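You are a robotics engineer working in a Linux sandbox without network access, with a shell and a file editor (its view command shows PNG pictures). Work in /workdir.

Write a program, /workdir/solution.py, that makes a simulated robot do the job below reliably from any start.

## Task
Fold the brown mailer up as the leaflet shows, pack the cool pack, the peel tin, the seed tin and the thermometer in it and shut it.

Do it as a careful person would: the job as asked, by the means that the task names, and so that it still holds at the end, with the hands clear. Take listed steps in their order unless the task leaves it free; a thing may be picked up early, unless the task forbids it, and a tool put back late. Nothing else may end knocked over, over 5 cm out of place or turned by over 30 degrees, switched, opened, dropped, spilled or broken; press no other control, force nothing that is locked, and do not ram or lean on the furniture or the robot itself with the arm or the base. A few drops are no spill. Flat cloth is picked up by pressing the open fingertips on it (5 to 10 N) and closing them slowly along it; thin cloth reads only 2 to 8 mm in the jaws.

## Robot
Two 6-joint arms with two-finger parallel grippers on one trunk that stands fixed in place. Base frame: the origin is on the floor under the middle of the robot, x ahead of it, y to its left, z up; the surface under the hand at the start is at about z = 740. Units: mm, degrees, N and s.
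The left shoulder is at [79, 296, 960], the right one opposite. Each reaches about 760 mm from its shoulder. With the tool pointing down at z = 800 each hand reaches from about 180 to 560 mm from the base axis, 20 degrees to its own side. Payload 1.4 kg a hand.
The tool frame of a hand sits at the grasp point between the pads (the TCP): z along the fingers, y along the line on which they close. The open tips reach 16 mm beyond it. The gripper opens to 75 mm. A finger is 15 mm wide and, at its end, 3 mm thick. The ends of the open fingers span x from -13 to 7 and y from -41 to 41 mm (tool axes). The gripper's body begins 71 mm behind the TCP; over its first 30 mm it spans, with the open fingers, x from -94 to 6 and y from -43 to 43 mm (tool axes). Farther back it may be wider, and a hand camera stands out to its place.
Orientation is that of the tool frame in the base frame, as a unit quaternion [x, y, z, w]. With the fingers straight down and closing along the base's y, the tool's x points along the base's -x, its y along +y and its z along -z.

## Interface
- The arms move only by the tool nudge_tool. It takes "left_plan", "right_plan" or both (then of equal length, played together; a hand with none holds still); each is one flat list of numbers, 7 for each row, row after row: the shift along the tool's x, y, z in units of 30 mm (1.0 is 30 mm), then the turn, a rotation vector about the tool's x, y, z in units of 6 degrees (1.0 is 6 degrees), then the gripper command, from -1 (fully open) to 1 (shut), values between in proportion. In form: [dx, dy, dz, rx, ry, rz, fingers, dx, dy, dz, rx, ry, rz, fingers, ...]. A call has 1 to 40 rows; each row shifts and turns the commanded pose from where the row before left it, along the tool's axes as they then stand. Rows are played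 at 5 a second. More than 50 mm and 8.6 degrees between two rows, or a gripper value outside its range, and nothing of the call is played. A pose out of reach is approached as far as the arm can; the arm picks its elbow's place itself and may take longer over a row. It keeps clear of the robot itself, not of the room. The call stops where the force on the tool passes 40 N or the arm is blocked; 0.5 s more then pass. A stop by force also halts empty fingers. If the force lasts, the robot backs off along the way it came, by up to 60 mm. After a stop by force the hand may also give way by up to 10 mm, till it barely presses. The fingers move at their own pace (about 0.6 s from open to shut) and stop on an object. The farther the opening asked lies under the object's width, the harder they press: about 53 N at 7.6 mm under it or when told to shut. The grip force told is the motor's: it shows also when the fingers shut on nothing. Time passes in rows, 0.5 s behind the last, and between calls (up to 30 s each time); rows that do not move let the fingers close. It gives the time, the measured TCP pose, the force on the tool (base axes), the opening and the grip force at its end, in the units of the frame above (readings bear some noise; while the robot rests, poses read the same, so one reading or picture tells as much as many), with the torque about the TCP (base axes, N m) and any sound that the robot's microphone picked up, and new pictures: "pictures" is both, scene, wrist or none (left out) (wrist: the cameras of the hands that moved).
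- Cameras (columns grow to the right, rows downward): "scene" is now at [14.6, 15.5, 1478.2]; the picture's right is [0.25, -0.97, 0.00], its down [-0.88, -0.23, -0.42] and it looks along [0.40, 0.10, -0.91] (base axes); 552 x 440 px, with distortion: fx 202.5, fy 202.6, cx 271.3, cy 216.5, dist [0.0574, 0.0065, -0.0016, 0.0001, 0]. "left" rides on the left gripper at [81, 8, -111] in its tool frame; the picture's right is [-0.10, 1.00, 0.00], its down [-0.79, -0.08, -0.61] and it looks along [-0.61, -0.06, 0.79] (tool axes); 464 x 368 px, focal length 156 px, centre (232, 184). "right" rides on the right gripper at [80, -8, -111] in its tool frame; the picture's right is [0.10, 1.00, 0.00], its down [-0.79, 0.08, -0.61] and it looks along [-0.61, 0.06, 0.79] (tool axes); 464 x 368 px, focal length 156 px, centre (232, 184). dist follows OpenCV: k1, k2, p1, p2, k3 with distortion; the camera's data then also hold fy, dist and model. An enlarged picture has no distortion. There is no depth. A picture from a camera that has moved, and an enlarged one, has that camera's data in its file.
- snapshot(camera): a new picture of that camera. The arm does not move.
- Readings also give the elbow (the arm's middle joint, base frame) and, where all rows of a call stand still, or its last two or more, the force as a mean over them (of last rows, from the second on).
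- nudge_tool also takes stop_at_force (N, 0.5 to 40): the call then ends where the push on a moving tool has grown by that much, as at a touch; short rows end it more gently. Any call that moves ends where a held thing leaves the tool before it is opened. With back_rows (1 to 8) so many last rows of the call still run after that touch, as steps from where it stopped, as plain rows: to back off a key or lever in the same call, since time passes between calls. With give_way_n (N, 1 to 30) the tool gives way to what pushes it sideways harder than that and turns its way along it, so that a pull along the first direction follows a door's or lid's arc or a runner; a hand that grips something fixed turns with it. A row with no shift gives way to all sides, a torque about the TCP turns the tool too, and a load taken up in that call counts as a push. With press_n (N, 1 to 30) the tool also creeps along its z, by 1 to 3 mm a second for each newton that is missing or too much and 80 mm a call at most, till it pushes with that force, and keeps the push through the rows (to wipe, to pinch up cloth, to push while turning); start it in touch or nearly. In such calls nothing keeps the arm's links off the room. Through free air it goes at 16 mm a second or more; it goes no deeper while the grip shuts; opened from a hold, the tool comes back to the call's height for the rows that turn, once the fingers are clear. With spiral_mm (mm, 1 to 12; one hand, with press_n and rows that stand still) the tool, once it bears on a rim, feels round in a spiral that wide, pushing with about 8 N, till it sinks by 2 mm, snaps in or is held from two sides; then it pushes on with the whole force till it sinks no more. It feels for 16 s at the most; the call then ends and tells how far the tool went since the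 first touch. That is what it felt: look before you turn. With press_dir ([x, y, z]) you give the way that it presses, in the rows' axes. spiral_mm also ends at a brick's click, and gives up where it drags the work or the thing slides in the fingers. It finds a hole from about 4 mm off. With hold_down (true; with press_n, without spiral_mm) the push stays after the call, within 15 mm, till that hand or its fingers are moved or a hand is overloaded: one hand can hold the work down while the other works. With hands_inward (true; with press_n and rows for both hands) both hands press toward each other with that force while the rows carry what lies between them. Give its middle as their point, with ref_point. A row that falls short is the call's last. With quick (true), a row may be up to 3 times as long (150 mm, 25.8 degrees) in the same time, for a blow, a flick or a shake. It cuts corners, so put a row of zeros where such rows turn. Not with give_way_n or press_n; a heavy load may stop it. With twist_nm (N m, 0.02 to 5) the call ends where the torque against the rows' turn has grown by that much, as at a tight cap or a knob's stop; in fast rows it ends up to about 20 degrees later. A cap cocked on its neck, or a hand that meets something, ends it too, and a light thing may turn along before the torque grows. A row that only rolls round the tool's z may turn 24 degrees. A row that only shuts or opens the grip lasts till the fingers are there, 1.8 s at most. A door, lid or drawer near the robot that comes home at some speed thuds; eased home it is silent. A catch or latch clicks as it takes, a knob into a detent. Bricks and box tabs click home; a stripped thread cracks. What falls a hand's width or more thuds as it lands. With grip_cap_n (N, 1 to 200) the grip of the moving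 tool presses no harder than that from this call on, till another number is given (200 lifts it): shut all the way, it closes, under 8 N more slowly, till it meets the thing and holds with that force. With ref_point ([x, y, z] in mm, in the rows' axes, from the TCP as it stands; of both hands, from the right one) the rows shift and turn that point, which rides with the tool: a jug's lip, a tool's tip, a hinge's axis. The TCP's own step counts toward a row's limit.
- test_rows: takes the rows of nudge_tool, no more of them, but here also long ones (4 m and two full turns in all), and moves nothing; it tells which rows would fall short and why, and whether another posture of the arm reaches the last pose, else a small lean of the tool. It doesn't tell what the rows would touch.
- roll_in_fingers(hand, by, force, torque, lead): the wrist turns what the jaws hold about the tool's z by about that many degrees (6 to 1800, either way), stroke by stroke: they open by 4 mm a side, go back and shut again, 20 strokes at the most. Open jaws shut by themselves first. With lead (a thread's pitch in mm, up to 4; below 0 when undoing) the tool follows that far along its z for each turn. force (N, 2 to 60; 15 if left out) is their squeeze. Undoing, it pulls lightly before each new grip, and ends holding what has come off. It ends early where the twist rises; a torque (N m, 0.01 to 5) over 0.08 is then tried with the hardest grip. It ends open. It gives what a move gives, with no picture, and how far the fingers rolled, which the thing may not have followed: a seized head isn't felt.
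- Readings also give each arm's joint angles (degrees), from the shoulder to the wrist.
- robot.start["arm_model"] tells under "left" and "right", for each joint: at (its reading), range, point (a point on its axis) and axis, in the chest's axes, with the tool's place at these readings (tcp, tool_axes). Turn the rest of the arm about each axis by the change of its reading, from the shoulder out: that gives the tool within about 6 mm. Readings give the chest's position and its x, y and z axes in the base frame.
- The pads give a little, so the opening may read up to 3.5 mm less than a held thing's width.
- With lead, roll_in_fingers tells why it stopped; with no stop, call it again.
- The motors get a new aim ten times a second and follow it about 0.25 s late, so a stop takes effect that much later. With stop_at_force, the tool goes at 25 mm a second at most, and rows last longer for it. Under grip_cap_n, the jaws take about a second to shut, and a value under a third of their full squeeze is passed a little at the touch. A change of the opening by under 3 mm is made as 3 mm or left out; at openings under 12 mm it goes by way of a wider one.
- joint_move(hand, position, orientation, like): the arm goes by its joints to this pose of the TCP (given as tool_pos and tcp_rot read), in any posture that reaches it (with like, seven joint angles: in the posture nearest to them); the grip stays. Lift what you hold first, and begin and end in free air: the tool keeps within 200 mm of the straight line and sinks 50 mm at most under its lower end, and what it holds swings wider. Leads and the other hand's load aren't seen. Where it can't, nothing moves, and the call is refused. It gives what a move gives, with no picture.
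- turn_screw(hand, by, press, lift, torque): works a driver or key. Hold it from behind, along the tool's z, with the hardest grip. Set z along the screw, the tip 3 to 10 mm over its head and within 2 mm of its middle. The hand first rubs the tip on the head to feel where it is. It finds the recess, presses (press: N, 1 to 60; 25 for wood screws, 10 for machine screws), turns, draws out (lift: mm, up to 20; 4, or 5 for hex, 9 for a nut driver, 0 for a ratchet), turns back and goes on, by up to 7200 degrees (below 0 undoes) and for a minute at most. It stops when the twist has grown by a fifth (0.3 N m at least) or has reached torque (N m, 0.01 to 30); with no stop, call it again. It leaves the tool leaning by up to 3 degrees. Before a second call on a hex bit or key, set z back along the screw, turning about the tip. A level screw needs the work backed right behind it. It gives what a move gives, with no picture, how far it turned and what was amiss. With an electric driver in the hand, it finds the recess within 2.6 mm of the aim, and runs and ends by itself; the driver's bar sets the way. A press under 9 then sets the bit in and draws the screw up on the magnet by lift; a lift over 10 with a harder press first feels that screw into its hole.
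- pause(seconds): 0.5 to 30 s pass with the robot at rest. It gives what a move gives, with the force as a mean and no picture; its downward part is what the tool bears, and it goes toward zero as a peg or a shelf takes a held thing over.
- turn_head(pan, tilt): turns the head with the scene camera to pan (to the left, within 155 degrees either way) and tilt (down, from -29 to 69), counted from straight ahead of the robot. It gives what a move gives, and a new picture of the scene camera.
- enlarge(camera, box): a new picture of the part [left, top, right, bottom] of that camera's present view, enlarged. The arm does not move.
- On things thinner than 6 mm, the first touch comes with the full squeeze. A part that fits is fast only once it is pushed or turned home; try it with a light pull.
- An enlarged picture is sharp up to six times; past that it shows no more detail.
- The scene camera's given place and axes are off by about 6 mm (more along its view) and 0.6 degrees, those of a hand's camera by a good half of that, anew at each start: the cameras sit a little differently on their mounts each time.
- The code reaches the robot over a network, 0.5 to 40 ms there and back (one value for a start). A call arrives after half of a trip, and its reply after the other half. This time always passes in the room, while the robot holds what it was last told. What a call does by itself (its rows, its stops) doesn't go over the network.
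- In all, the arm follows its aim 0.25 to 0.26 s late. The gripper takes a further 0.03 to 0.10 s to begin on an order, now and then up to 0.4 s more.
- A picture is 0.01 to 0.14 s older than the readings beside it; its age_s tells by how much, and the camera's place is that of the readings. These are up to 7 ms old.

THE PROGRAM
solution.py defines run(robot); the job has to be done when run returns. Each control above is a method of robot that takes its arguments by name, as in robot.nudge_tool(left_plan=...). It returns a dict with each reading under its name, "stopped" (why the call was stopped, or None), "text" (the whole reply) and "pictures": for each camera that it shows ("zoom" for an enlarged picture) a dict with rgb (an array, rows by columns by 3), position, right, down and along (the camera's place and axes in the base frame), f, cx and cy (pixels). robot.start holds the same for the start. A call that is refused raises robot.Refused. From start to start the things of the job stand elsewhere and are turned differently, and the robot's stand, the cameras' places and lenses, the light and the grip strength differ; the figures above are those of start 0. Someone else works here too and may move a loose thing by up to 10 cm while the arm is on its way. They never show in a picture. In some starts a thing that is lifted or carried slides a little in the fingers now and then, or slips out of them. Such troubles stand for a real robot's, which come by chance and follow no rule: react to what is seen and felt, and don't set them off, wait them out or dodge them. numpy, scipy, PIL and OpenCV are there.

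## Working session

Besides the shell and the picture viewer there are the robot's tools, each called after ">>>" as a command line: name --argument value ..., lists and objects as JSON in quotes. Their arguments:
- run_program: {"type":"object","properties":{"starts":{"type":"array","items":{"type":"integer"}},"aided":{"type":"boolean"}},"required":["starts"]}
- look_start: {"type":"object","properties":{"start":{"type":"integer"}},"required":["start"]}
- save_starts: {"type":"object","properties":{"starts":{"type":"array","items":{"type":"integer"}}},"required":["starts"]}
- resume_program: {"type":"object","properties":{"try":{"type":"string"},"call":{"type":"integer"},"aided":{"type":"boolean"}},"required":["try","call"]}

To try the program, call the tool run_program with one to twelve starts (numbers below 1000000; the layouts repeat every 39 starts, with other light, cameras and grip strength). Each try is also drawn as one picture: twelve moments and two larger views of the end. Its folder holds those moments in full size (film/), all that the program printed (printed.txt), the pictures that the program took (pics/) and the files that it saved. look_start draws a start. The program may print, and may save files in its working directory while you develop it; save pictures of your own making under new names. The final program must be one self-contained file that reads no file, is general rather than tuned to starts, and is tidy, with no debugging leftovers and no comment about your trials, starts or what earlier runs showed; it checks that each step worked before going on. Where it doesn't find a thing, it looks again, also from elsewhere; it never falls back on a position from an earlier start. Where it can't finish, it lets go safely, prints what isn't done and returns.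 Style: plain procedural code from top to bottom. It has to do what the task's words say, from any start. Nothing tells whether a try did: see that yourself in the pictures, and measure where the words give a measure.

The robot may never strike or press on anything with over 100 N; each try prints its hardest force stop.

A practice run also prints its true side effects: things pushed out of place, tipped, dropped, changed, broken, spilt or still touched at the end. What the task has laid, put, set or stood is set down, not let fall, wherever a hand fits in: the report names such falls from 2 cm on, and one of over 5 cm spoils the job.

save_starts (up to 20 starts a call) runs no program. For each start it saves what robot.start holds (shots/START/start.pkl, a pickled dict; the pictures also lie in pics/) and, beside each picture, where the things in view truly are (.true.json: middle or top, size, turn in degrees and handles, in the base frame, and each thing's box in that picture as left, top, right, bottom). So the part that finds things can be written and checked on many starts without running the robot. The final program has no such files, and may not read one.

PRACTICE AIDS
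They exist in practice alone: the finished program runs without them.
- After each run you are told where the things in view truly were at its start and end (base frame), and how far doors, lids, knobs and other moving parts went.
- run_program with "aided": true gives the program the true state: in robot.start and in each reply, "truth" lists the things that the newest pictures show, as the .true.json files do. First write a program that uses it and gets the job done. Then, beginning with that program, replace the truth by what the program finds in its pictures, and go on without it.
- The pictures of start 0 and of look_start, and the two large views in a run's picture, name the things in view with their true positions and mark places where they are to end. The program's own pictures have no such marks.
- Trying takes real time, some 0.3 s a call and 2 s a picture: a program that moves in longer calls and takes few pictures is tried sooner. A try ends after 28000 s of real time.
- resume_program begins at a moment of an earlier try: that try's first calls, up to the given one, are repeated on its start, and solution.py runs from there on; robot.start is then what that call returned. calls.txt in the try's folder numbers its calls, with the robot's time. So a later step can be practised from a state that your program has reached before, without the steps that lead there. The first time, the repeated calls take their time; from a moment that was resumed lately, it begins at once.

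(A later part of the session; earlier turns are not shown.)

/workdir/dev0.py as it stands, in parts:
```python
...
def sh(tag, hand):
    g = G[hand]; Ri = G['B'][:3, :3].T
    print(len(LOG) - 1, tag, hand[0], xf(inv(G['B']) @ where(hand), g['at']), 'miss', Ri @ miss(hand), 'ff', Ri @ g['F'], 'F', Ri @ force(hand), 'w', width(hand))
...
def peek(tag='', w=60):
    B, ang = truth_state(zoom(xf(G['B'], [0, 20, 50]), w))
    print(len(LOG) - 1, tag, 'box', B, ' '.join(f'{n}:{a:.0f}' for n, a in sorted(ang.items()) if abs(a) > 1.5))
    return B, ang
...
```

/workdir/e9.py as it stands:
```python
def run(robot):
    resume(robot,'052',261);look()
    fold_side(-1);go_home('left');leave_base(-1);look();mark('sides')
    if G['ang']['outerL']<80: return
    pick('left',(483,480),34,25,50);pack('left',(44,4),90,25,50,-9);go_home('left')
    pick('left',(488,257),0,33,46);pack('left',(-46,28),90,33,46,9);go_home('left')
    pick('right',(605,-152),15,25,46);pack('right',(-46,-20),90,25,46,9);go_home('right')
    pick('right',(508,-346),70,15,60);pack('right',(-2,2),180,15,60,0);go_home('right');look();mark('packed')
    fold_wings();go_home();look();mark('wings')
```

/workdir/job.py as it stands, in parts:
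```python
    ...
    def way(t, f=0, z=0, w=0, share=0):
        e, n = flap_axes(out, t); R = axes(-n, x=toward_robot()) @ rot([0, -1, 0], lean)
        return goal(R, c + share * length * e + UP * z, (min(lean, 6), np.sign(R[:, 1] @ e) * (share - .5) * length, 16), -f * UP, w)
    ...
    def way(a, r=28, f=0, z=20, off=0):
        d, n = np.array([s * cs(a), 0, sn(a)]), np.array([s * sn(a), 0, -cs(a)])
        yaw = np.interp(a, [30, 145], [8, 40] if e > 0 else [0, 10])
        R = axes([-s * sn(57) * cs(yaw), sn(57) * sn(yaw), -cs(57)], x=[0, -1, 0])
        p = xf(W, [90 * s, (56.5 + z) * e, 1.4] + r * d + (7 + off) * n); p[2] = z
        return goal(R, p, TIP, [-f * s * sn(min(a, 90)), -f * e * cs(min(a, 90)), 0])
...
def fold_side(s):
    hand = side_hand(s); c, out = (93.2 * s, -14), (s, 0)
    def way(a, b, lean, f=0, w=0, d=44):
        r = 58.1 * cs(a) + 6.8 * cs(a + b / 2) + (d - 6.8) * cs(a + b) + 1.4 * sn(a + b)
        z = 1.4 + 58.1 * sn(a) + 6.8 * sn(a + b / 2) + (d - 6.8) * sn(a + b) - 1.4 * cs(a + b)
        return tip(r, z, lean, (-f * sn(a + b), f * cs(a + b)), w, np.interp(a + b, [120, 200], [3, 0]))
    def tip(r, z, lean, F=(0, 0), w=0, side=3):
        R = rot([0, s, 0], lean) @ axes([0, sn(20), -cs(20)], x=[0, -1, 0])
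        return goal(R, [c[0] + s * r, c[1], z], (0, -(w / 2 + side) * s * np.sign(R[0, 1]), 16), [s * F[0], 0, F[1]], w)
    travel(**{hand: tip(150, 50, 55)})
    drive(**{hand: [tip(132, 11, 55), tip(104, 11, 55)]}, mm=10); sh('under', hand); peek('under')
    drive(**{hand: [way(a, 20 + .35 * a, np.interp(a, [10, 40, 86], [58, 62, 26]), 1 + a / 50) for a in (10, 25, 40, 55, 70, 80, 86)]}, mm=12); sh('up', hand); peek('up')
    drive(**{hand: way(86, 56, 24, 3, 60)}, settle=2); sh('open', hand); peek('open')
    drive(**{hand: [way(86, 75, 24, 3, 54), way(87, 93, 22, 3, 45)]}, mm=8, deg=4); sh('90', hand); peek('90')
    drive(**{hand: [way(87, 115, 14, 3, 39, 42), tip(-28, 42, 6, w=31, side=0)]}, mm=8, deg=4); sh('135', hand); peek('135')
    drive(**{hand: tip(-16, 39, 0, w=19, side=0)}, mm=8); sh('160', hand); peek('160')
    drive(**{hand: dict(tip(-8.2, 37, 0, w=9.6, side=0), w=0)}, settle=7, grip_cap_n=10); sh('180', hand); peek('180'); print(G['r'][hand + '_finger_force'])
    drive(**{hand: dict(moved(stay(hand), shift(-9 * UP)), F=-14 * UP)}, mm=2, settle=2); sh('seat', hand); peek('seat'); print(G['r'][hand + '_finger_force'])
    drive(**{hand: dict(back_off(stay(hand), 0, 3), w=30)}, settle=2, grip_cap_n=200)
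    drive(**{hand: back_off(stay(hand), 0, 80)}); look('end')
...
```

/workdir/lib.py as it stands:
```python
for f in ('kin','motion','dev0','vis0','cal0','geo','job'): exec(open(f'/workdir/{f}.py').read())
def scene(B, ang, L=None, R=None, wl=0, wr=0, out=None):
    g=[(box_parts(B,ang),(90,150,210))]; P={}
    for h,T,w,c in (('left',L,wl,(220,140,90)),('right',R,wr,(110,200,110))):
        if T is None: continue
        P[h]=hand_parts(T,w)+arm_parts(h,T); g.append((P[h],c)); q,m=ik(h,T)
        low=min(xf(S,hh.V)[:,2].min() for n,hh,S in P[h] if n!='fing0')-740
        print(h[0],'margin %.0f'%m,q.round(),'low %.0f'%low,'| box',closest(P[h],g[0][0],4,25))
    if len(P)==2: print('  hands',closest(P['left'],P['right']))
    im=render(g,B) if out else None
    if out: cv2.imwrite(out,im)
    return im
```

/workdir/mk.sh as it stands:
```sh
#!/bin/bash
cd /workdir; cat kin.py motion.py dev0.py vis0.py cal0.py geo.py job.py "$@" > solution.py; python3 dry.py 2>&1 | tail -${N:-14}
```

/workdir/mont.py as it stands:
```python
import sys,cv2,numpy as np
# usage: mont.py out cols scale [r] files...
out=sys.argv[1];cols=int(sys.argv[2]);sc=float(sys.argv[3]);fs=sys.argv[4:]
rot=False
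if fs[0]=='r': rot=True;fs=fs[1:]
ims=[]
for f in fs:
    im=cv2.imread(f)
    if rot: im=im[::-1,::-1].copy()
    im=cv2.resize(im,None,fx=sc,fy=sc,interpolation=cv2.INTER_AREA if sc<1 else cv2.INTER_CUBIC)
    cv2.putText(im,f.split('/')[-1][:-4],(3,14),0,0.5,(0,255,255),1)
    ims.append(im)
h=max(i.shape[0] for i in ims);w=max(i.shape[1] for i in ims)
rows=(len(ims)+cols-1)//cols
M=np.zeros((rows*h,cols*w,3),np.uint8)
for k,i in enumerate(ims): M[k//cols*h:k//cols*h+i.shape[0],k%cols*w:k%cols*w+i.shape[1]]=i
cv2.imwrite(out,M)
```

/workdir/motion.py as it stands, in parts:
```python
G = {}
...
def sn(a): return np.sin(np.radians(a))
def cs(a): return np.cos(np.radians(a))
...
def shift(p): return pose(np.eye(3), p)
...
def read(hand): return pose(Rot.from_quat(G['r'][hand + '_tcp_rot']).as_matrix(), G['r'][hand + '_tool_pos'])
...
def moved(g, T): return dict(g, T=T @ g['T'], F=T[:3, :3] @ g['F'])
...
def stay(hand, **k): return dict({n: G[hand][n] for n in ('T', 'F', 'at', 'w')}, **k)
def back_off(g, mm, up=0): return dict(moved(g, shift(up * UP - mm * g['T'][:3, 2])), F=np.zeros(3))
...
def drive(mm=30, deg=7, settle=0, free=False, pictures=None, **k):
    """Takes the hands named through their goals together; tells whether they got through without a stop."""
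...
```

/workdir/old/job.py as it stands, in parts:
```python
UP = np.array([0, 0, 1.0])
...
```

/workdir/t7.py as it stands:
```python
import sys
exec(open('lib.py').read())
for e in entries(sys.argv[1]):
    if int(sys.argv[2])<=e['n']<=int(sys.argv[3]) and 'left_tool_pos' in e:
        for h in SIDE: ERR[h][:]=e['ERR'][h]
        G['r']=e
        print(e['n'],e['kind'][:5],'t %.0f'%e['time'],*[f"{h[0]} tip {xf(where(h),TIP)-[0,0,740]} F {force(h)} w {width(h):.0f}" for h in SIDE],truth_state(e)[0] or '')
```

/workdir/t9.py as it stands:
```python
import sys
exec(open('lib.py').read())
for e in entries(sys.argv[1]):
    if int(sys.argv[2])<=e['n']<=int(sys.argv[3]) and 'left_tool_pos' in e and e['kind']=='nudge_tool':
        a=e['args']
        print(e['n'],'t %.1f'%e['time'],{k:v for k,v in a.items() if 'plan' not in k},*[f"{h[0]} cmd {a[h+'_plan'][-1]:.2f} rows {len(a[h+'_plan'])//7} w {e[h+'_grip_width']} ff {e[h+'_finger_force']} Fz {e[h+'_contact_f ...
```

>>> resume_program --try "052_start24" --call 261 --aided true

```text
start 24: the program ran to its end; ended at 459 s after 25 calls; force stops 0; side effects: none; picture: runs/054_start24/film.png
truly, at the start (base frame, mm): brown mailer middle [415.0, -8.0, 741.0], turned -72.0 degrees; cool pack middle [483.0, 480.0, 749.0], turned -146.0 degrees; brown mailer inside top [419.0, -6.0, 743.0], turned -72.0 degrees; peel tin middle [507.0, 230.0, 749.0], turned -20.0 degrees; seed tin middle [605.0, -152.0, 749.0], turned -138.0 degrees; thermometer middle [508.0, -346.0, 748.0], turned -20.0 degrees; brown mailer right front ear middle [372.0, -143.0, 741.0], turned to -0.0 degrees (shut 90.0, open 0.0); brown mailer left inner wall middle [357.0, 170.0, 741.0], turned to 0.0 degrees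 (shut 90.0, open 0.0); brown mailer right inner wall middle [474.0, -185.0, 741.0], turned to 0.0 degrees (shut 90.0, open 0.0); brown mailer right wall top middle [464.0, -155.0, 741.0], turned to 0.0 degrees (shut 90.0, open 0.0); brown mailer left wall top middle [367.0, 139.0, 741.0], turned to 0.0 degrees (shut 90.0, open 0.0); brown mailer right outer wall middle [454.0, -124.0, 741.0], turned to -0.0 degrees (shut 90.0, open 0.0)
truly, at the end (base frame, mm): brown mailer middle [394.0, 14.0, 741.0], turned -88.0 degrees; cool pack middle [483.0, 480.0, 749.0], turned -146.0 degrees; brown mailer inside top [398.0, 14.0, 743.0], turned -88.0 degrees; peel tin middle [488.0, 257.0, 749.0], turned -55.0 degrees; seed tin middle [605.0, -152.0, 749.0], turned -138.0 degrees; thermometer middle [508.0, -346.0, 748.0], turned -20.0 degrees; brown mailer left wall top middle [389.0, 143.0, 790.0], turned to 56.6 degrees (shut 90.0, open 0.0); brown mailer left inner wall middle [390.0, 120.0, 811.0], turned to 33.4 degrees (shut 90.0, open 0.0); brown mailer left outer wall middle [390.0, 126.0, 764.0], turned to 50.8 degrees (shut 90.0, open 0.0); brown mailer left front ear middle [358.0, 104.0, 770.0], turned to 86.4 degrees (shut 90.0, open 0.0); brown mailer right wall top middle [397.0, -76.0, 800.0], turned to 80.5 degrees (shut 90.0, open 0.0); brown mailer right front ear middle [365.0, -77.0, 770.0], turned to 89.5 degrees (shut 90.0, open 0.0); brown mailer left lid wing middle [474.0, 120.0, 849.0], turned to 0.4 degrees (shut 90.0, open 0.0); brown mailer right outer wall middle [397.0, -79.0, 771.0], turned to 89.6 degrees (shut 90.0, open 0.0); brown mailer left back ear middle [423.0, 107.0, 770.0], turned to 84.9 degrees (shut 90.0, open 0.0); brown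 mailer right inner wall middle [397.0, -72.0, 772.0], turned to 98.7 degrees (shut 90.0, open 0.0)
truly, parts that move: brown mailer right front ear turns from 90 (shut) to 0 (open) degrees: -0 at the start, -0 to 89.5 on the way, 89.5 at the end; brown mailer left inner wall turns from 90 (shut) to 0 (open) degrees: 0 at the start, 0 to 60.9 on the way, 33.4 at the end; brown mailer right inner wall turns from 90 (shut) to 0 (open) degrees: 0 at the start, 0 to 98.7 on the way, 98.7 at the end; brown mailer right wall top turns from 90 (shut) to 0 (open) degrees: 0 at the start, 0 to 80.5 on the way, 80.5 at the end; brown mailer left wall top turns from 90 (shut) to 0 (open) degrees: 0 at the start, -0.4 to 99 on the way, 56.6 at the end; brown mailer right outer wall turns from 90 (shut) to 0 (open) degrees: -0 at the start, -0 to 89.6 on the way, 89.6 at the end; brown mailer front wall turns from 90 (shut) to 0 (open) degrees: 87.9 at the start, 87.9 to 88 on the way, 88 at the end; brown mailer back wall turns from 90 (shut) to 0 (open) degrees: 87.8 at the start, 87.8 to 87.9 on the way, 87.9 at the end
262  box (393.0, 14.0, 741.0, -88.0, 0) back:88 bearL:82 fearL:86 fearR:90 front:88 innerR:99 lid:-25 outerR:90 topR:80
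264 under l [-198.6  -18.4   10.7] miss [1.4 4.4 0.3] ff [0. 0. 0.] F [-1.   0.6 -3.3] w 0.0
265 under box (394.0, 14.0, 741.0, -88.0, 0) back:88 bearL:82 fearL:86 fearR:90 front:88 innerL:20 innerR:99 outerL:2 outerR:90 topL:2 topR:80
266 up l [-65.3 -14.5  95.4] miss [-3.6  0.5 -2.9] ff [ 1.9  0.  -2. ] F [-3.6 -4.6  2. ] w 0.0
267 up box (394.0, 14.0, 741.0, -88.0, 0) back:88 bearL:90 fearL:90 fearR:90 front:88 innerL:34 innerR:99 outerL:90 outerR:90 topL:11 topR:80
268 open l [-64.5 -13.2  90.8] miss [-1.5 -0.8 -1.3] ff [ 1.8  0.  -2.4] F [-0.6 -0.5  5. ] w 59.8
269 open box (394.0, 14.0, 741.0, -88.0, 0) back:88 bearL:90 fearL:90 fearR:90 front:88 innerL:39 innerR:99 outerL:90 outerR:90 topL:13 topR:80
270 90 l [-56.3 -13.7  65.3] miss [ 2.  -0.3  0.4] ff [ 0. -0. -3.] F [-1.7 -0.3  3.8] w 45.0
271 90 box (394.0, 14.0, 741.0, -88.0, 0) back:88 bearL:90 fearL:90 fearR:90 front:88 innerL:50 innerR:99 outerL:90 outerR:90 topL:43 topR:80
272 135 l [-62.7 -12.9  44.3] miss [-2.5 -1.1 -2.3] ff [0. 0. 0.] F [-3.6 -3.5  3.5] w 30.9
273 135 box (394.0, 14.0, 741.0, -88.0, 0) back:88 bearL:90 fearL:90 fearR:90 front:88 innerL:52 innerR:99 outerL:90 outerR:90 topL:79 topR:80
274 160 l [-75.4 -13.   40.7] miss [-1.8 -1.  -1.7] ff [0. 0. 0.] F [-3.8 -3.4  4.6] w 17.2
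275 160 box (394.0, 14.0, 741.0, -88.0, 0) back:88 bearL:90 fearL:90 fearR:90 front:88 innerL:59 innerR:99 outerL:90 outerR:90 topL:99 topR:80
276 180 l [-82.6 -11.9  40.2] miss [-2.4 -2.1 -3.2] ff [0. 0. 0.] F [ 2.8  0.1 10. ] w 16.4
277 180 box (394.0, 14.0, 741.0, -88.0, 0) back:88 bearL:90 fearL:90 fearR:90 front:88 innerL:61 innerR:99 outerL:90 outerR:90 topL:98 topR:80
6.2
278 seat l [-81.6 -11.8  29. ] miss [-3.4 -2.2 -1. ] ff [  0.   0. -14.] F [-0.9 -1.6 23.6] w 19.8
279 seat box (394.0, 14.0, 741.0, -88.0, 0) back:88 bearL:90 fearL:90 fearR:90 front:88 innerL:61 innerR:99 outerL:90 outerR:90 topL:98 topR:80
13.5
282 end box (394.0, 14.0, 741.0, -88.0, 0) back:88 fearL:86 fearR:90 front:88 innerL:34 innerR:99 outerL:51 outerR:90 topL:57 topR:80
286  box (394.0, 14.0, 741.0, -88.0, 0) bearL:85 fearL:86 fearR:90 innerL:33 innerR:99 outerL:51 outerR:90 topL:57 topR:80
MARK sides 286
```

```bash
cd /workdir; python3 mont.py tmp/m.png 4 0.7 runs/053_start24/L{269,271,273,275}_zoom.png runs/054_start24/L{269,271,273,275}_zoom.png; python3 t7.py 053 266 276;python3 t7.py 054 266 276; grep -E "^2[2-4]" runs/052*/printed.txt | head -40
```

```text
266 nudge t 440 l tip [376.   78.5  93.8] F [-4.7  3.5  2. ] w 0 r tip [384.9 -18.3   3.4] F [-2.6 -4.  21.3] w 0 (394.0, 14.0, 741.0, -88.0, 0)
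268 nudge t 441 l tip [376.1 104.6  77.4] F [-0.6  0.6  5. ] w 60 r tip [384.9 -18.2   3.4] F [-3.1 -3.4 22.9] w 0 (394.0, 14.0, 741.0, -88.0, 0)
270 nudge t 442 l tip [375.8  89.4  56.3] F [-4.4  3.7  4.1] w 45 r tip [384.9 -18.2   3.4] F [-2.  -3.4 21.8] w 0 (394.0, 14.0, 741.0, -88.0, 0)
272 nudge t 444 l tip [377.2  88.9  42.6] F [-3.5  3.3  4.3] w 31 r tip [384.9 -18.1   3.4] F [-2.8 -2.5 22.4] w 0 (394.0, 14.0, 741.0, -88.0, 0)
274 nudge t 445 l tip [377.   96.4  40.6] F [-3.6  3.9  3.4] w 18 r tip [384.9 -18.1   3.4] F [-2.5 -3.  22. ] w 0 (394.0, 14.0, 741.0, -88.0, 0)
276 nudge t 447 l tip [377.6 100.9  40.5] F [ 2.9 -2.7  3.7] w 8 r tip [384.9 -18.    3.3] F [-3.9 -2.5 22.1] w 0 (394.0, 14.0, 741.0, -88.0, 0)
266 nudge t 439 l tip [376.2  78.4  94.3] F [-4.7  3.4  2. ] w 0 r tip [384.9 -18.3   3.4] F [-2.6 -4.  21.3] w 0 (394.0, 14.0, 741.0, -88.0, 0)
268 nudge t 441 l tip [376.3 104.9  77.7] F [-0.5  0.6  5. ] w 60 r tip [384.9 -18.2   3.4] F [-3.  -3.3 23. ] w 0 (394.0, 14.0, 741.0, -88.0, 0)
270 nudge t 442 l tip [376.7  88.9  56.8] F [-0.4  1.7  3.8] w 45 r tip [384.9 -18.2   3.4] F [-2.  -3.5 22. ] w 0 (394.0, 14.0, 741.0, -88.0, 0)
272 nudge t 444 l tip [377.4  89.1  42.6] F [-3.6  3.5  3.5] w 31 r tip [384.9 -18.1   3.4] F [-2.8 -2.7 22.5] w 0 (394.0, 14.0, 741.0, -88.0, 0)
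274 nudge t 445 l tip [377.   95.9  40.6] F [-3.5  3.7  4.6] w 17 r tip [384.9 -18.1   3.4] F [-2.2 -2.7 21.8] w 0 (394.0, 14.0, 741.0, -88.0, 0)
276 nudge t 448 l tip [378.1  98.5  40.1] F [ 0.2 -2.8 10. ] w 16 r tip [385.  -18.    3.3] F [-3.9 -2.4 21.8] w 0 (394.0, 14.0, 741.0, -88.0, 0)
```

View /workdir/tmp/m.png

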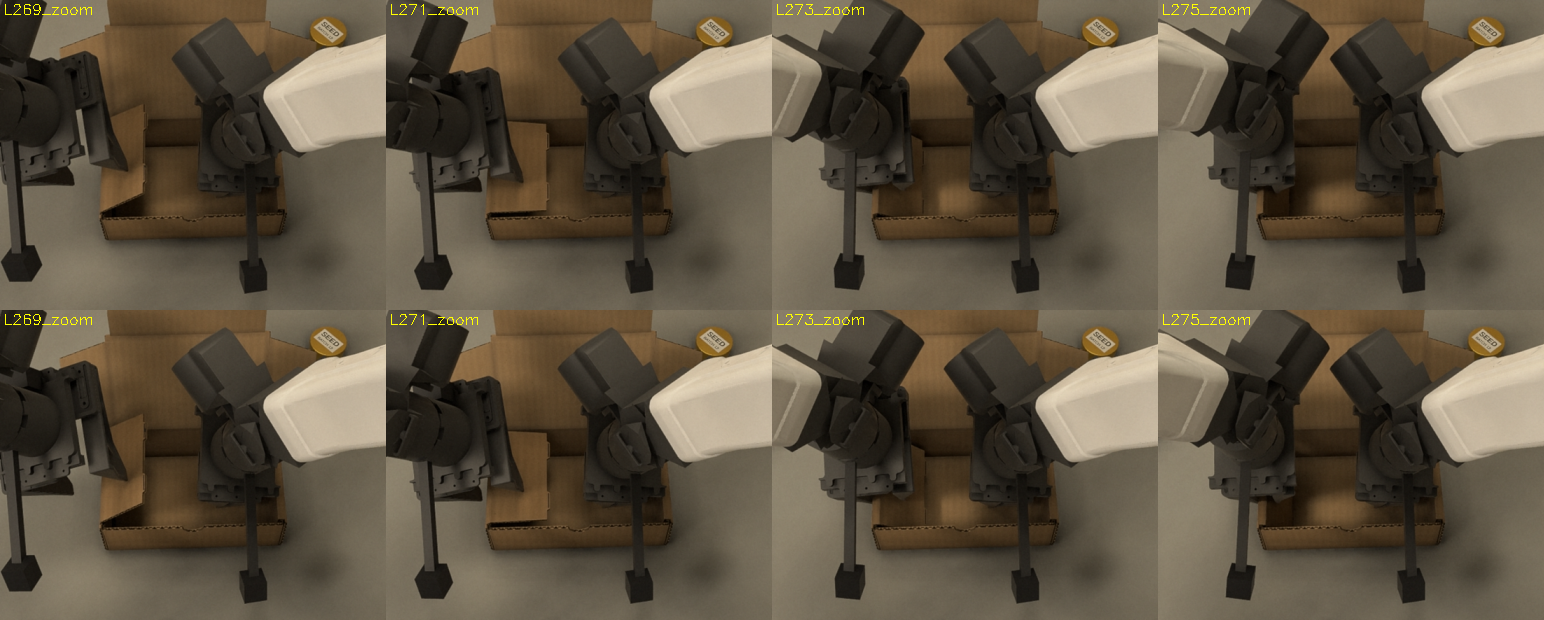

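```bash
cd /workdir; cut -c1-200 runs/052*/printed.txt | head -50; echo; cut -c1-200 runs/050*/printed.txt | tail -32; python3 t9.py 052 260 285
```

```text
255  box (393.0, 14.0, 741.0, -88.0, 0) back:88 bearL:82 fearL:86 fearR:90 front:88 innerR:99 outerR:90 topR:80
261 hold r [ 32.1 -15.4   0.7] miss [-2.1  3.4  2.1] ff [  0.   0. -14.] F [ 1.9 -2.1 21.4] w 0.0
263 under l [-198.4  -17.6   10.5] miss [1.2 3.6 0.5] ff [0. 0. 0.] F [-1.1  1.2 -3.9] w 0.0
264 under box (394.0, 14.0, 741.0, -88.0, 0) back:88 bearL:82 fearL:86 fearR:90 front:88 innerL:20 innerR:99 outerL:2 outerR:90 topL:2 topR:80
265 up l [-65.2 -14.3  94.9] miss [-3.8  0.3 -2.4] ff [ 1.9  0.  -2. ] F [-2.4 -3.7  2.3] w 0.0
266 up box (394.0, 14.0, 741.0, -88.0, 0) back:88 bearL:90 fearL:90 fearR:90 front:88 innerL:34 innerR:99 outerL:90 outerR:90 topL:11 topR:80
267 open l [-65.1 -13.7  90. ] miss [-1.  -0.3 -0.4] ff [ 1.8  0.  -2.4] F [-1.5 -2.2  5.2] w 60.3
268 open box (394.0, 14.0, 741.0, -88.0, 0) back:88 bearL:90 fearL:90 fearR:90 front:88 innerL:39 innerR:99 outerL:90 outerR:90 topL:13 topR:80
269 90 l [-57.7 -14.5  64.3] miss [3.3 0.5 1.4] ff [ 0. -0. -3.] F [-3.3 -3.2  3.6] w 45.2
270 90 box (394.0, 14.0, 741.0, -88.0, 0) back:88 bearL:90 fearL:90 fearR:90 front:88 innerL:51 innerR:99 outerL:90 outerR:90 topL:45 topR:80
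271 135 l [-62.9 -14.7  36.1] miss [1.2 0.7 0.8] ff [-2.1  0.  -2.1] F [-2.3 -2.7  2.7] w 32.8
272 135 box (394.0, 14.0, 741.0, -88.0, 0) back:88 bearL:89 fearL:89 fearR:90 front:88 innerL:50 innerR:99 outerL:88 outerR:90 topL:90 topR:80
273 160 l [-72.9 -15.   32. ] miss [ 0.   1.  -5.5] ff [0. 0. 0.] F [-4.2 -4.7 16.9] w 19.5
274 160 box (394.0, 14.0, 741.0, -88.0, 0) back:88 bearL:90 fearL:90 fearR:90 front:88 innerL:60 innerR:99 outerL:90 outerR:90 topL:99 topR:80
275 180 l [-82.8 -14.8  30.1] miss [-2.2  0.8 -7.8] ff [0. 0. 0.] F [-4.4 -5.8 27.9] w 14.6
276 180 box (394.0, 14.0, 741.0, -88.0, 0) back:88 bearL:90 fearL:90 fearR:90 front:88 innerL:89 innerR:99 outerL:90 outerR:90 topL:78 topR:80
279 seat box (394.0, 14.0, 741.0, -88.0, 0) back:88 bearL:89 fearL:89 fearR:90 front:88 innerL:88 innerR:99 outerL:89 outerR:90 topL:80 topR:80
282 end box (394.0, 14.0, 741.0, -88.0, 0) back:88 bearL:85 fearL:86 fearR:90 front:88 innerL:50 innerR:99 outerL:51 outerR:90 topL:50 topR:80
286  box (394.0, 14.0, 741.0, -88.0, 0) bearL:85 fearL:86 fearR:90 innerL:50 innerR:99 outerL:51 outerR:90 topL:50 topR:80
MARK sides 286
   holds 49.7 50
292 down l [42.5  2.3 18.9] miss [ 1.5  1.7 -1.2] ff [0. 0. 0.] F [0.5 0.5 4.1] w 49.7
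293 open l [42.6  2.3 18.4] miss [ 1.4  1.7 -0.7] ff [0. 0. 0.] F [-1.4 -1.   3.5] w 56.7
296  box (394.0, 14.0, 741.0, -88.0, 0) bearL:85 fearL:86 fearR:90 innerL:50 innerR:99 outerL:51 outerR:90 topL:50 topR:80
MARK pack 296
   holds 44.2 46
302 down l [-48.5  28.1  18.5] miss [ 2.5 -0.1 -1.1] ff [0. 0. 0.] F [ 1.6 -1.   2.7] w 44.2
303 open l [-48.3  27.8  18.4] miss [ 2.3  0.2 -1. ] ff [0. 0. 0.] F [-0.1 -0.1  3.3] w 53.3
306  box (394.0, 14.0, 741.0, -88.0, 0) bearL:83 fearL:86 fearR:90 innerL:50 innerR:99 outerL:41 outerR:90 topL:49 topR:80
   holds 43.7 46
312 down r [-42.9 -23.8  18.7] miss [-3.1  3.8 -1.3] ff [0. 0. 0.] F [ 3.5 -3.9  9. ] w 43.7
313 open r [-43.7 -22.9  18.2] miss [-2.3  2.9 -0.8] ff [0. 0. 0.] F [ 5.5 -6.4  7.9] w 52.8
316  box (394.0, 14.0, 741.0, -88.0, 0) bearL:83 fearL:86 fearR:90 innerL:50 innerR:99 outerL:41 outerR:90 topL:49 topR:80
   holds 59.3 60
322 down r [-5.5  2.1 20.2] miss [ 3.5 -0.1 -6.4] ff [0. 0. 0.] F [-0.2 -1.6 10.1] w 59.5
323 open r [-6.5  1.9 21.1] miss [ 4.5  0.1 -7.3] ff [0. 0. 0.] F [ 0.8 -1.8  0.4] w 67.3
326  box (394.0, 14.0, 741.0, -88.0, 0) bearL:83 fearL:86 fearR:90 innerL:50 innerR:99 outerL:41 outerR:90 topL:49 topR:80
MARK packed 326
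329 front l [-34.9 -52.5  55.9] miss [-0.1 -5.5 -3.9] ff [0. 0. 0.] F [-0.3 -0.8  6.9] w 0.0
331 lid box (389.0, 56.0, 742.0, -87.0, 1) back:91 bearL:87 fearL:87 fearR:90 front:91 innerL:49 innerR:99 lid:7 outerR:90 topR:80 wingR:21
333 lid box (390.0, 59.0, 741.0, -85.0, 0) back:91 bearL:87 fearL:87 fearR:90 front:91 innerL:49 innerR:99 lid:-2 outerR:90 topR:80 wingR:8
334 100 r [ 78.8   2.4 108.4] miss [-0.1  1.8  0.1] ff [0. 0. 0.] F [1.2 0.4 1.9] w 50.2
335 100 box (390.0, 60.0, 741.0, -85.0, 0) back:91 bearL:87 fearL:87 fearR:90 front:91 innerL:49 innerR:99 lid:-4 outerR:90 topR:80 wingR:7
336 160 r [ 45.3  24.7 114.6] miss [ 0.5  1.7 -0.2] ff [0. 0. 0.] F [ 1.6 -4.4  2.5] w 16.9
337 160 box (390.0, 60.0, 741.0, -85.0, 0) back:91 fearL:87 fearR:90 front:91 innerL:49 innerR:99 lid:-5 outerR:90 topR:80 tuck:18 wingR:6
342 100 l [-79.6  -0.1 110.5] miss [ 0.9 -2.  -5.3] ff [0. 0. 0.] F [-2.4  1.3  4.8] w 50.2
343 100 box (389.0, 33.0, 741.0, -81.0, 0) bearL:87 innerL:49 innerR:99 lid:2 outerL:42 outerR:90 topL:49 topR:80 wingL:3 wingR:5
344 160 l [-47.5  22.8 114.5] miss [ 1.6 -3.1 -2.1] ff [0. 0. 0.] F [-0.6 -3.4  1.9] w 16.9
345 160 box (391.0, 5.0, 741.0, -76.0, 0) bearL:87 innerL:50 innerR:99 lid:3 outerR:90 topL:50 topR:80 tuck:18 wingL:2 wingR:5
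347 held box (391.0, 5.0, 741.0, -76.0, 0) bearL:87 innerL:50 innerR:99 lid:3 outerR:90 topL:50 topR:80 tuck:18 wingL:2 wingR:5

240  box (393.0, 13.0, 741.0, -88.0, 0) back:85 bearL:82 bearR:90 fearL:86 fearR:90 front:85 innerR:76 outerR:90 topR:88
241 cap8 r [ 77.8 -11.7  24.3] miss [ 3.1 -2.3  0.2] ff [ 0.  0. -8.] F [-2.2 -0.5  8.7] w 20.0
242  box (393.0, 13.0, 741.0, -88.0, 0) back:85 bearL:82 bearR:89 fearL:86 fearR:89 front:85 innerR:76 outerR:89 topR:88
243 down r [ 78.  -12.4  20.5] miss [ 5.9 -1.6  1.1] ff [  0.   0. -14.] F [-0.2 -3.6 13.6] w 20.3
244  box (393.0, 13.0, 741.0, -88.0, 0) back:85 bearL:82 bearR:89 fearL:86 fearR:89 front:85 innerR:76 outerR:89 topR:88
245 down r [ 77.8 -12.7  16.8] miss [ 6.1 -1.3  1.7] ff [  0.   0. -18.] F [ 0.3 -2.9 19.3] w 20.8
246  box (393.0, 13.0, 741.0, -88.0, 0) back:85 bearL:82 bearR:89 fearL:86 fearR:89 front:85 innerR:76 outerR:89 topR:88
248 cap20 r [ 77.8 -12.8  16.7] miss [ 6.1 -1.2  1.8] ff [  0.   0. -18.] F [ 1.8 -3.4 20.5] w 20.5
249  box (393.0, 13.0, 741.0, -88.0, 0) back:85 bearL:82 bearR:89 fearL:86 fearR:89 front:85 innerR:78 outerR:89 topR:87
251 open r [ 79.6 -11.4  22.7] miss [ 4.3 -2.6  0.9] ff [0. 0. 0.] F [-0.4  0.5  0.4] w 29.9
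252  box (393.0, 13.0, 741.0, -88.0, 0) back:85 bearL:82 bearR:89 fearL:86 fearR:89 front:85 innerR:93 outerR:89 topR:71
260 t 429.1 {} r cmd 1.00 rows 5 w 0.0 ff 38.3 Fz 1.0 None
261 t 430.5 {} r cmd 1.00 rows 4 w 0.0 ff 39.3 Fz 21.4 None
262 t 432.9 {} l cmd 1.00 rows 9 w 0.0 ff 43.1 Fz 2.1 None
263 t 435.0 {} l cmd 1.00 rows 8 w 0.0 ff 42.9 Fz -3.9 None
265 t 439.3 {} l cmd 1.00 rows 18 w 0.0 ff 43.0 Fz 2.3 None
267 t 440.5 {} l cmd -0.60 rows 3 w 60.3 ff 0.2 Fz 5.2 None
269 t 441.9 {} l cmd -0.20 rows 4 w 45.2 ff 0.1 Fz 3.6 None
271 t 443.4 {} l cmd 0.12 rows 4 w 32.8 ff 0.3 Fz 2.7 None
273 t 444.4 {} l cmd 0.44 rows 2 w 19.5 ff 13.5 Fz 16.9 None
275 t 446.0 {} l cmd 1.00 rows 5 w 14.6 ff 54.1 Fz 27.9 None
277 t 447.6 {'grip_cap_n': 8} l cmd 1.00 rows 5 w 16.4 ff 8.5 Fz 13.1 None
278 t 449.5 {} l cmd 1.00 rows 4 w 17.9 ff 8.8 Fz 15.0 None
280 t 450.9 {'grip_cap_n': 200} l cmd 0.20 rows 4 w 29.9 ff 0.4 Fz -3.2 None
281 t 452.1 {} l cmd 0.20 rows 3 w 29.9 ff 0.1 Fz -3.0 None
283 t 453.9 {} l cmd 0.20 rows 6 w 29.9 ff 0.0 Fz 1.0 None
284 t 455.8 {} r cmd 1.00 rows 7 w 0.0 ff 39.6 Fz -2.5 None
285 t 458.2 {} r cmd 1.00 rows 9 w 0.0 ff 39.2 Fz -0.1 None
```

```bash
cd /workdir; python3 - <<'E'
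s=open('job.py').read()
old=s[s.index("    drive(**{hand: [way(a, 20 + .35 * a"):s.index("    drive(**{hand: dict(tip(-8.2, 37")]
new='''    drive(**{hand: [way(a, 20 + .3 * a, np.interp(a, [10, 40, 86], [58, 62, 45]), 1 + a / 50, 0, 44 + a / 15) for a in (10, 25, 40, 55, 70, 80, 86)]}, mm=12); sh('up', hand); peek('up')
    def roll(b, d, lean, f):
        r, z = d * cs(b), 61.5 + d * sn(b)
        return tip(r, z, lean, (0, -f), (0.5 - r) / cs(lean), 0)
    for a in ((132, 52, 48, 3), (155, 43, 36, 4), (180, 35, 22, 5), (205, 29, 8, 5), (230, 26, 0, 3)):
        drive(**{hand: roll(*a)}, mm=6, deg=4, settle=2 if a[0] < 140 else 0); sh(str(a[0]), hand); peek()
'''
s=s.replace(old,new); open('job.py','w').write(s)
E
N=40 ./mk.sh e9.py
```

```text
!! 286 {'rightbox': (-1, ('body', 'innerR'), 0)}
dry run ok, calls 288
```

>>> resume_program --try "052_start24" --call 261 --aided true

```text
start 24: the program ran to its end; ended at 460 s after 27 calls; force stops 0; side effects: none; picture: runs/055_start24/film.png
truly, at the start (base frame, mm): brown mailer middle [415.0, -8.0, 741.0], turned -72.0 degrees; cool pack middle [483.0, 480.0, 749.0], turned -146.0 degrees; brown mailer inside top [419.0, -6.0, 743.0], turned -72.0 degrees; peel tin middle [507.0, 230.0, 749.0], turned -20.0 degrees; seed tin middle [605.0, -152.0, 749.0], turned -138.0 degrees; thermometer middle [508.0, -346.0, 748.0], turned -20.0 degrees; brown mailer right front ear middle [372.0, -143.0, 741.0], turned to -0.0 degrees (shut 90.0, open 0.0); brown mailer left inner wall middle [357.0, 170.0, 741.0], turned to 0.0 degrees (shut 90.0, open 0.0); brown mailer right inner wall middle [474.0, -185.0, 741.0], turned to 0.0 degrees (shut 90.0, open 0.0); brown mailer right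 wall top middle [464.0, -155.0, 741.0], turned to 0.0 degrees (shut 90.0, open 0.0); brown mailer left wall top middle [367.0, 139.0, 741.0], turned to 0.0 degrees (shut 90.0, open 0.0); brown mailer right outer wall middle [454.0, -124.0, 741.0], turned to -0.0 degrees (shut 90.0, open 0.0)
truly, at the end (base frame, mm): brown mailer middle [395.0, 24.0, 741.0], turned -89.0 degrees; cool pack middle [483.0, 480.0, 749.0], turned -146.0 degrees; brown mailer inside top [399.0, 24.0, 743.0], turned -89.0 degrees; peel tin middle [488.0, 257.0, 749.0], turned -55.0 degrees; seed tin middle [605.0, -152.0, 749.0], turned -138.0 degrees; thermometer middle [508.0, -346.0, 748.0], turned -20.0 degrees; brown mailer left wall top middle [392.0, 153.0, 789.0], turned to 57.3 degrees (shut 90.0, open 0.0); brown mailer left inner wall middle [393.0, 130.0, 810.0], turned to 34.7 degrees (shut 90.0, open 0.0); brown mailer left outer wall middle [393.0, 136.0, 764.0], turned to 50.1 degrees (shut 90.0, open 0.0); brown mailer left front ear middle [360.0, 115.0, 770.0], turned to 86.4 degrees (shut 90.0, open 0.0); brown mailer left lid wing middle [477.0, 129.0, 849.0], turned to 0.4 degrees (shut 90.0, open 0.0); brown mailer left back ear middle [426.0, 117.0, 770.0], turned to 84.9 degrees (shut 90.0, open 0.0); brown mailer right wall top middle [398.0, -66.0, 800.0], turned to 80.5 degrees (shut 90.0, open 0.0); brown mailer right outer wall middle [398.0, -70.0, 771.0], turned to 89.6 degrees (shut 90.0, open 0.0); brown mailer right inner wall middle [398.0, -62.0, 772.0], turned to 98.7 degrees (shut 90.0, open 0.0); brown mailer right lid wing middle [482.0, -77.0, 849.0], turned to -0.2 degrees (shut 90.0, open 0.0)
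truly, parts that move: brown mailer right front ear turns from 90 (shut) to 0 (open) degrees: -0 at the start, -0 to 89.5 on the way, 89.5 at the end; brown mailer left inner wall turns from 90 (shut) to 0 (open) degrees: 0 at the start, 0 to 64.3 on the way, 34.7 at the end; brown mailer right inner wall turns from 90 (shut) to 0 (open) degrees: 0 at the start, 0 to 98.7 on the way, 98.7 at the end; brown mailer right wall top turns from 90 (shut) to 0 (open) degrees: 0 at the start, 0 to 80.5 on the way, 80.5 at the end; brown mailer left wall top turns from 90 (shut) to 0 (open) degrees: 0 at the start, -0.4 to 98.6 on the way, 57.3 at the end; brown mailer right outer wall turns from 90 (shut) to 0 (open) degrees: -0 at the start, -0 to 89.6 on the way, 89.6 at the end; brown mailer front wall turns from 90 (shut) to 0 (open) degrees: 87.9 at the start, 87.9 to 88.1 on the way, 88.1 at the end; brown mailer back wall turns from 90 (shut) to 0 (open) degrees: 87.8 at the start, 87.8 to 88 on the way, 88 at the end
, 0) back:88 bearL:82 fearL:86 front:88 innerR:99 lid:-25 outerR:90 topR:80
264 under l [-198.7  -17.8   10.3] miss [1.5 3.8 0.7] ff [0. 0. 0.] F [-1.1  0.6 -3.4] w 0.0
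265 under box (394.0, 14.0, 741.0, -88.0, 0) back:88 bearL:82 fearL:86 fearR:90 front:88 innerL:20 innerR:99 outerL:2 outerR:90 topL:2 topR:80
266 up l [-66.3 -16.9 101.4] miss [-1.2  2.9 -2.6] ff [ 2.   0.  -1.8] F [-2.7 -3.4  0.9] w 0.0
267 up box (394.0, 14.0, 741.0, -88.0, 0) back:88 bearL:90 fearL:90 fearR:90 front:88 innerL:30 innerR:99 outerL:90 outerR:90 topL:8 topR:80
268 132 l [-54.  -17.4 111. ] miss [ -4.4   3.4 -10.8] ff [ 0.  0. -3.] F [-4.2 -2.2 13.1] w 52.5
269  box (394.0, 14.0, 741.0, -88.0, 0) back:88 bearL:90 fearL:90 fearR:90 front:88 innerL:30 innerR:99 outerL:90 outerR:90 topL:20 topR:80
270 155 l [-45.7 -16.7  91.2] miss [ -8.5   2.7 -11.6] ff [ 0.  0. -4.] F [-0.7 -4.   8.2] w 48.9
271  box (394.0, 14.0, 741.0, -88.0, 0) back:88 bearL:89 fearL:89 fearR:90 front:88 innerL:29 innerR:99 outerL:88 outerR:90 topL:92 topR:80
272 180 l [-44.5 -15.5  69.8] miss [-13.7   1.5  -8.3] ff [ 0.  0. -5.] F [ 1.5 -3.2  6. ] w 40.0
273  box (394.0, 14.0, 741.0, -88.0, 0) back:88 bearL:89 fearL:89 fearR:90 front:88 innerL:39 innerR:99 outerL:88 outerR:90 topL:98 topR:80
274 205 l [-52.5 -14.6  53.4] miss [-14.4   0.6  -4.2] ff [ 0.  0. -5.] F [ 1.2 -3.3  6.8] w 25.7
275  box (394.0, 14.0, 741.0, -88.0, 0) back:88 bearL:89 fearL:89 fearR:90 front:88 innerL:49 innerR:99 outerL:89 outerR:90 topL:98 topR:80
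276 230 l [-59.8 -13.1  44.8] miss [-16.7  -0.9  -3.2] ff [ 0.  0. -3.] F [ 0.5 -3.1  4.4] w 17.2
277  box (394.0, 14.0, 741.0, -88.0, 0) back:88 bearL:89 fearL:89 fearR:90 front:88 innerL:56 innerR:99 outerL:89 outerR:90 topL:99 topR:80
278 180 l [-72.7 -10.5  38.5] miss [-12.3  -3.5  -1.5] ff [0. 0. 0.] F [4.8 2.  1.1] w 0.0
279 180 box (394.0, 14.0, 741.0, -88.0, 0) back:88 bearL:89 fearL:89 fearR:90 front:88 innerL:62 innerR:99 outerL:89 outerR:90 topL:98 topR:80
27.9
280 seat l [-70.3 -11.2  25.6] miss [-14.7  -2.8   2.4] ff [  0.   0. -14.] F [ 4.4 -0.7  7.3] w 0.0
281 seat box (394.0, 14.0, 741.0, -88.0, 0) back:88 bearL:89 fearL:89 fearR:90 front:88 innerL:62 innerR:99 outerL:89 outerR:90 topL:98 topR:80
27.5
284 end box (396.0, 24.0, 741.0, -89.0, 0) back:88 bearL:85 fearL:86 front:88 innerL:35 innerR:99 outerL:50 outerR:90 topL:57 topR:80
288  box (395.0, 24.0, 741.0, -89.0, 0) bearL:85 fearL:86 front:88 innerL:35 innerR:99 outerL:50 outerR:90 topL:57 topR:80
MARK sides 288
```

```bash
cd /workdir; python3 - <<'E'
s=open('job.py').read()
old=s[s.index("    drive(**{hand: [way(a, 20 + .3 * a"):s.index("    drive(**{hand: dict(tip(-8.2, 37")]
new='''    drive(**{hand: [way(a, 20 + .3 * a, np.interp(a, [10, 40, 86], [58, 62, 32]), 1 + a / 50, 0, 44 + a / 15) for a in (10, 25, 40, 55, 70, 80, 86)]}, mm=12); sh('up', hand); peek('up')
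    def roll(b, d, lean, f, off=0):
        r, z = d * cs(b), 61.5 + d * sn(b)
        return tip(r, z, lean, (0, -f), (off + 1 - r) / cs(lean), 0)
    drive(**{hand: roll(132, 51, 32, 2, 22)}, mm=6, settle=1); sh('open', hand); peek()
    for a in ((135, 50, 55, 3), (157, 42, 42, 4), (180, 35, 26, 5), (205, 29, 10, 5), (230, 26, 0, 3)):
        drive(**{hand: roll(*a)}, mm=6, deg=4); sh(str(a[0]), hand); peek()
'''
s=s.replace(old,new); open('job.py','w').write(s)
E
N=40 ./mk.sh e9.py
```

```text
!! 288 {'rightbox': (-1, ('body', 'innerR'), 0)}
dry run ok, calls 290
```

>>> resume_program --try "052_start24" --call 261 --aided true

```text
start 24: the program ran to its end; ended at 463 s after 29 calls; force stops 0; side effects: none; picture: runs/056_start24/film.png
truly, at the start (base frame, mm): brown mailer middle [415.0, -8.0, 741.0], turned -72.0 degrees; cool pack middle [483.0, 480.0, 749.0], turned -146.0 degrees; brown mailer inside top [419.0, -6.0, 743.0], turned -72.0 degrees; peel tin middle [507.0, 230.0, 749.0], turned -20.0 degrees; seed tin middle [605.0, -152.0, 749.0], turned -138.0 degrees; thermometer middle [508.0, -346.0, 748.0], turned -20.0 degrees; brown mailer right front ear middle [372.0, -143.0, 741.0], turned to -0.0 degrees (shut 90.0, open 0.0); brown mailer left inner wall middle [357.0, 170.0, 741.0], turned to 0.0 degrees (shut 90.0, open 0.0); brown mailer right inner wall middle [474.0, -185.0, 741.0], turned to 0.0 degrees (shut 90.0, open 0.0); brown mailer right wall top middle [464.0, -155.0, 741.0], turned to 0.0 degrees (shut 90.0, open 0.0); brown mailer left wall top middle [367.0, 139.0, 741.0], turned to 0.0 degrees (shut 90.0, open 0.0); brown mailer right outer wall middle [454.0, -124.0, 741.0], turned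 to -0.0 degrees (shut 90.0, open 0.0)
truly, at the end (base frame, mm): brown mailer middle [394.0, 14.0, 741.0], turned -88.0 degrees; cool pack middle [483.0, 480.0, 749.0], turned -146.0 degrees; brown mailer inside top [398.0, 14.0, 743.0], turned -88.0 degrees; peel tin middle [488.0, 257.0, 749.0], turned -55.0 degrees; seed tin middle [605.0, -152.0, 749.0], turned -138.0 degrees; thermometer middle [508.0, -346.0, 748.0], turned -20.0 degrees; brown mailer left wall top middle [389.0, 144.0, 790.0], turned to 19.8 degrees (shut 90.0, open 0.0); brown mailer left inner wall middle [390.0, 121.0, 808.0], turned to 77.0 degrees (shut 90.0, open 0.0); brown mailer left outer wall middle [390.0, 125.0, 764.0], turned to 51.6 degrees (shut 90.0, open 0.0); brown mailer left front ear middle [358.0, 104.0, 770.0], turned to 86.4 degrees (shut 90.0, open 0.0); brown mailer right wall top middle [397.0, -76.0, 800.0], turned to 80.5 degrees (shut 90.0, open 0.0); brown mailer right front ear middle [365.0, -77.0, 770.0], turned to 89.5 degrees (shut 90.0, open 0.0); brown mailer left lid wing middle [474.0, 120.0, 849.0], turned to 0.4 degrees (shut 90.0, open 0.0); brown mailer left back ear middle [423.0, 107.0, 770.0], turned to 85.1 degrees (shut 90.0, open 0.0); brown mailer right outer wall middle [397.0, -79.0, 771.0], turned to 89.6 degrees (shut 90.0, open 0.0); brown mailer right inner wall middle [397.0, -72.0, 772.0], turned to 98.7 degrees (shut 90.0, open 0.0)
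truly, parts that move: brown mailer right front ear turns from 90 (shut) to 0 (open) degrees: -0 at the start, -0 to 89.5 on the way, 89.5 at the end; brown mailer left inner wall turns from 90 (shut) to 0 (open) degrees: 0 at the start, 0 to 139.3 on the way, 77 at the end; brown mailer right inner wall turns from 90 (shut) to 0 (open) degrees: 0 at the start, 0 to 98.7 on the way, 98.7 at the end; brown mailer right wall top turns from 90 (shut) to 0 (open) degrees: 0 at the start, 0 to 80.5 on the way, 80.5 at the end; brown mailer left wall top turns from 90 (shut) to 0 (open) degrees: 0 at the start, -0.4 to 45.7 on the way, 19.8 at the end; brown mailer right outer wall turns from 90 (shut) to 0 (open) degrees: -0 at the start, -0 to 89.6 on the way, 89.6 at the end; brown mailer front wall turns from 90 (shut) to 0 (open) degrees: 87.9 at the start, 87.9 to 88.1 on the way, 88.1 at the end; brown mailer back wall turns from 90 (shut) to 0 (open) degrees: 87.8 at the start, 87.8 to 88 on the way, 88 at the end
ck:88 bearL:82 fearL:86 fearR:90 front:88 innerL:20 innerR:99 outerL:2 outerR:90 topL:2 topR:80
266 up l [-64.9 -15.3 100.5] miss [-2.5  1.3 -1.8] ff [ 2.   0.  -1.8] F [-3.7 -4.8  1.3] w 0.0
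267 up box (394.0, 14.0, 741.0, -88.0, 0) back:88 bearL:90 fearL:90 fearR:90 front:88 innerL:31 innerR:99 outerL:90 outerR:90 topL:9 topR:80
268 open l [-60.4 -15.5  99.8] miss [ 1.3  1.5 -0.4] ff [ 0.  0. -2.] F [-0.2 -0.3  4.3] w 67.1
269  box (394.0, 14.0, 741.0, -88.0, 0) back:88 bearL:90 fearL:90 fearR:90 front:88 innerL:35 innerR:99 outerL:90 outerR:90 topL:12 topR:80
270 135 l [-62.4 -17.   90. ] miss [4.6 3.  6.9] ff [ 0.  0. -3.] F [-1.9 -0.2  3.6] w 64.0
271  box (394.0, 14.0, 741.0, -88.0, 0) back:88 bearL:90 fearL:90 fearR:90 front:88 innerL:38 innerR:99 outerL:90 outerR:90 topL:14 topR:80
272 157 l [-55.7 -15.5  78. ] miss [ 1.1  1.5 -0.1] ff [ 0.  0. -4.] F [-0.3 -0.4 -2.5] w 53.0
273  box (394.0, 14.0, 741.0, -88.0, 0) back:88 bearL:90 fearL:90 fearR:90 front:88 innerL:58 innerR:99 outerL:90 outerR:90 topL:16 topR:80
274 180 l [-58.9 -15.8  62.1] miss [ 0.7  1.8 -0.6] ff [ 0.  0. -5.] F [-2.4 -3.6  4.1] w 40.0
275  box (394.0, 14.0, 741.0, -88.0, 0) back:88 bearL:90 fearL:90 fearR:90 front:88 innerL:85 innerR:99 outerL:90 outerR:90 topL:16 topR:80
276 205 l [-69.6 -16.3  47.6] miss [2.7 2.3 1.6] ff [ 0.  0. -5.] F [-1.4 -1.3  2.4] w 28.1
277  box (394.0, 14.0, 741.0, -88.0, 0) back:88 bearL:89 fearL:89 fearR:90 front:88 innerL:123 innerR:99 outerL:86 outerR:90 topL:11 topR:80
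278 230 l [-76.  -15.8  42.8] miss [-0.5  1.8 -1.2] ff [ 0.  0. -3.] F [-2.9 -2.8  7.6] w 17.2
279  box (394.0, 14.0, 741.0, -88.0, 0) back:88 bearL:90 fearL:90 fearR:90 front:88 innerL:139 innerR:99 outerL:90 outerR:90 topL:13 topR:80
280 180 l [-82.8 -14.3  39.9] miss [-2.2  0.3 -2.9] ff [0. 0. 0.] F [ 0.9 -1.7  9.4] w 15.1
281 180 box (394.0, 14.0, 741.0, -88.0, 0) back:88 bearL:90 fearL:90 fearR:90 front:88 innerL:135 innerR:99 outerL:90 outerR:90 topL:25 topR:80
9.0
282 seat l [-84.  -14.5  25.1] miss [-1.   0.5  2.9] ff [  0.   0. -14.] F [-0.5 -0.2  8.5] w 12.5
283 seat box (394.0, 14.0, 741.0, -88.0, 0) back:88 bearL:90 fearL:90 fearR:90 front:88 innerL:126 innerR:99 outerL:90 outerR:90 topL:46 topR:80
7.6
286 end box (394.0, 14.0, 741.0, -88.0, 0) back:88 fearL:86 fearR:90 front:88 innerL:77 innerR:99 outerL:52 outerR:90 topL:20 topR:80
290  box (394.0, 14.0, 741.0, -88.0, 0) bearL:85 fearL:86 fearR:90 innerL:77 innerR:99 outerL:52 outerR:90 topL:20 topR:80
MARK sides 290
```

```bash
cd /workdir; python3 - <<'E'
s=open('job.py').read()
old=s[s.index("    for a in ((135, 50, 55, 3)"):s.index("    drive(**{hand: dict(back_off(stay(hand), 0, 3), w=30)}")]
new='''    drive(**{hand: [roll(*a) for a in ((135, 50, 55, 3), (157, 42, 42, 4), (180, 35, 26, 5))]}, mm=6, deg=4); sh('180', hand); peek()
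    drive(**{hand: [roll(*a) for a in ((205, 32, 12, 5), (230, 30, 0, 4))]}, mm=6, deg=4); sh('230', hand); peek()
    drive(**{hand: dict(tip(-8.2, 39, 0, w=9.6, side=0), w=0)}, settle=7, grip_cap_n=16); sh('shut', hand); peek(); print(G['r'][hand + '_finger_force'])
    for i in range(3):
        drive(**{hand: dict(moved(stay(hand), shift(-6 * UP)), F=-18 * UP)}, mm=2, settle=1); sh('seat', hand); peek('seat'); print(G['r'][hand + '_finger_force'])
'''
s=s.replace(old,new); open('job.py','w').write(s)
E
N=40 ./mk.sh e9.py
```

```text
!! 286 {'rightbox': (-1, ('body', 'innerR'), 0)}
dry run ok, calls 288
```

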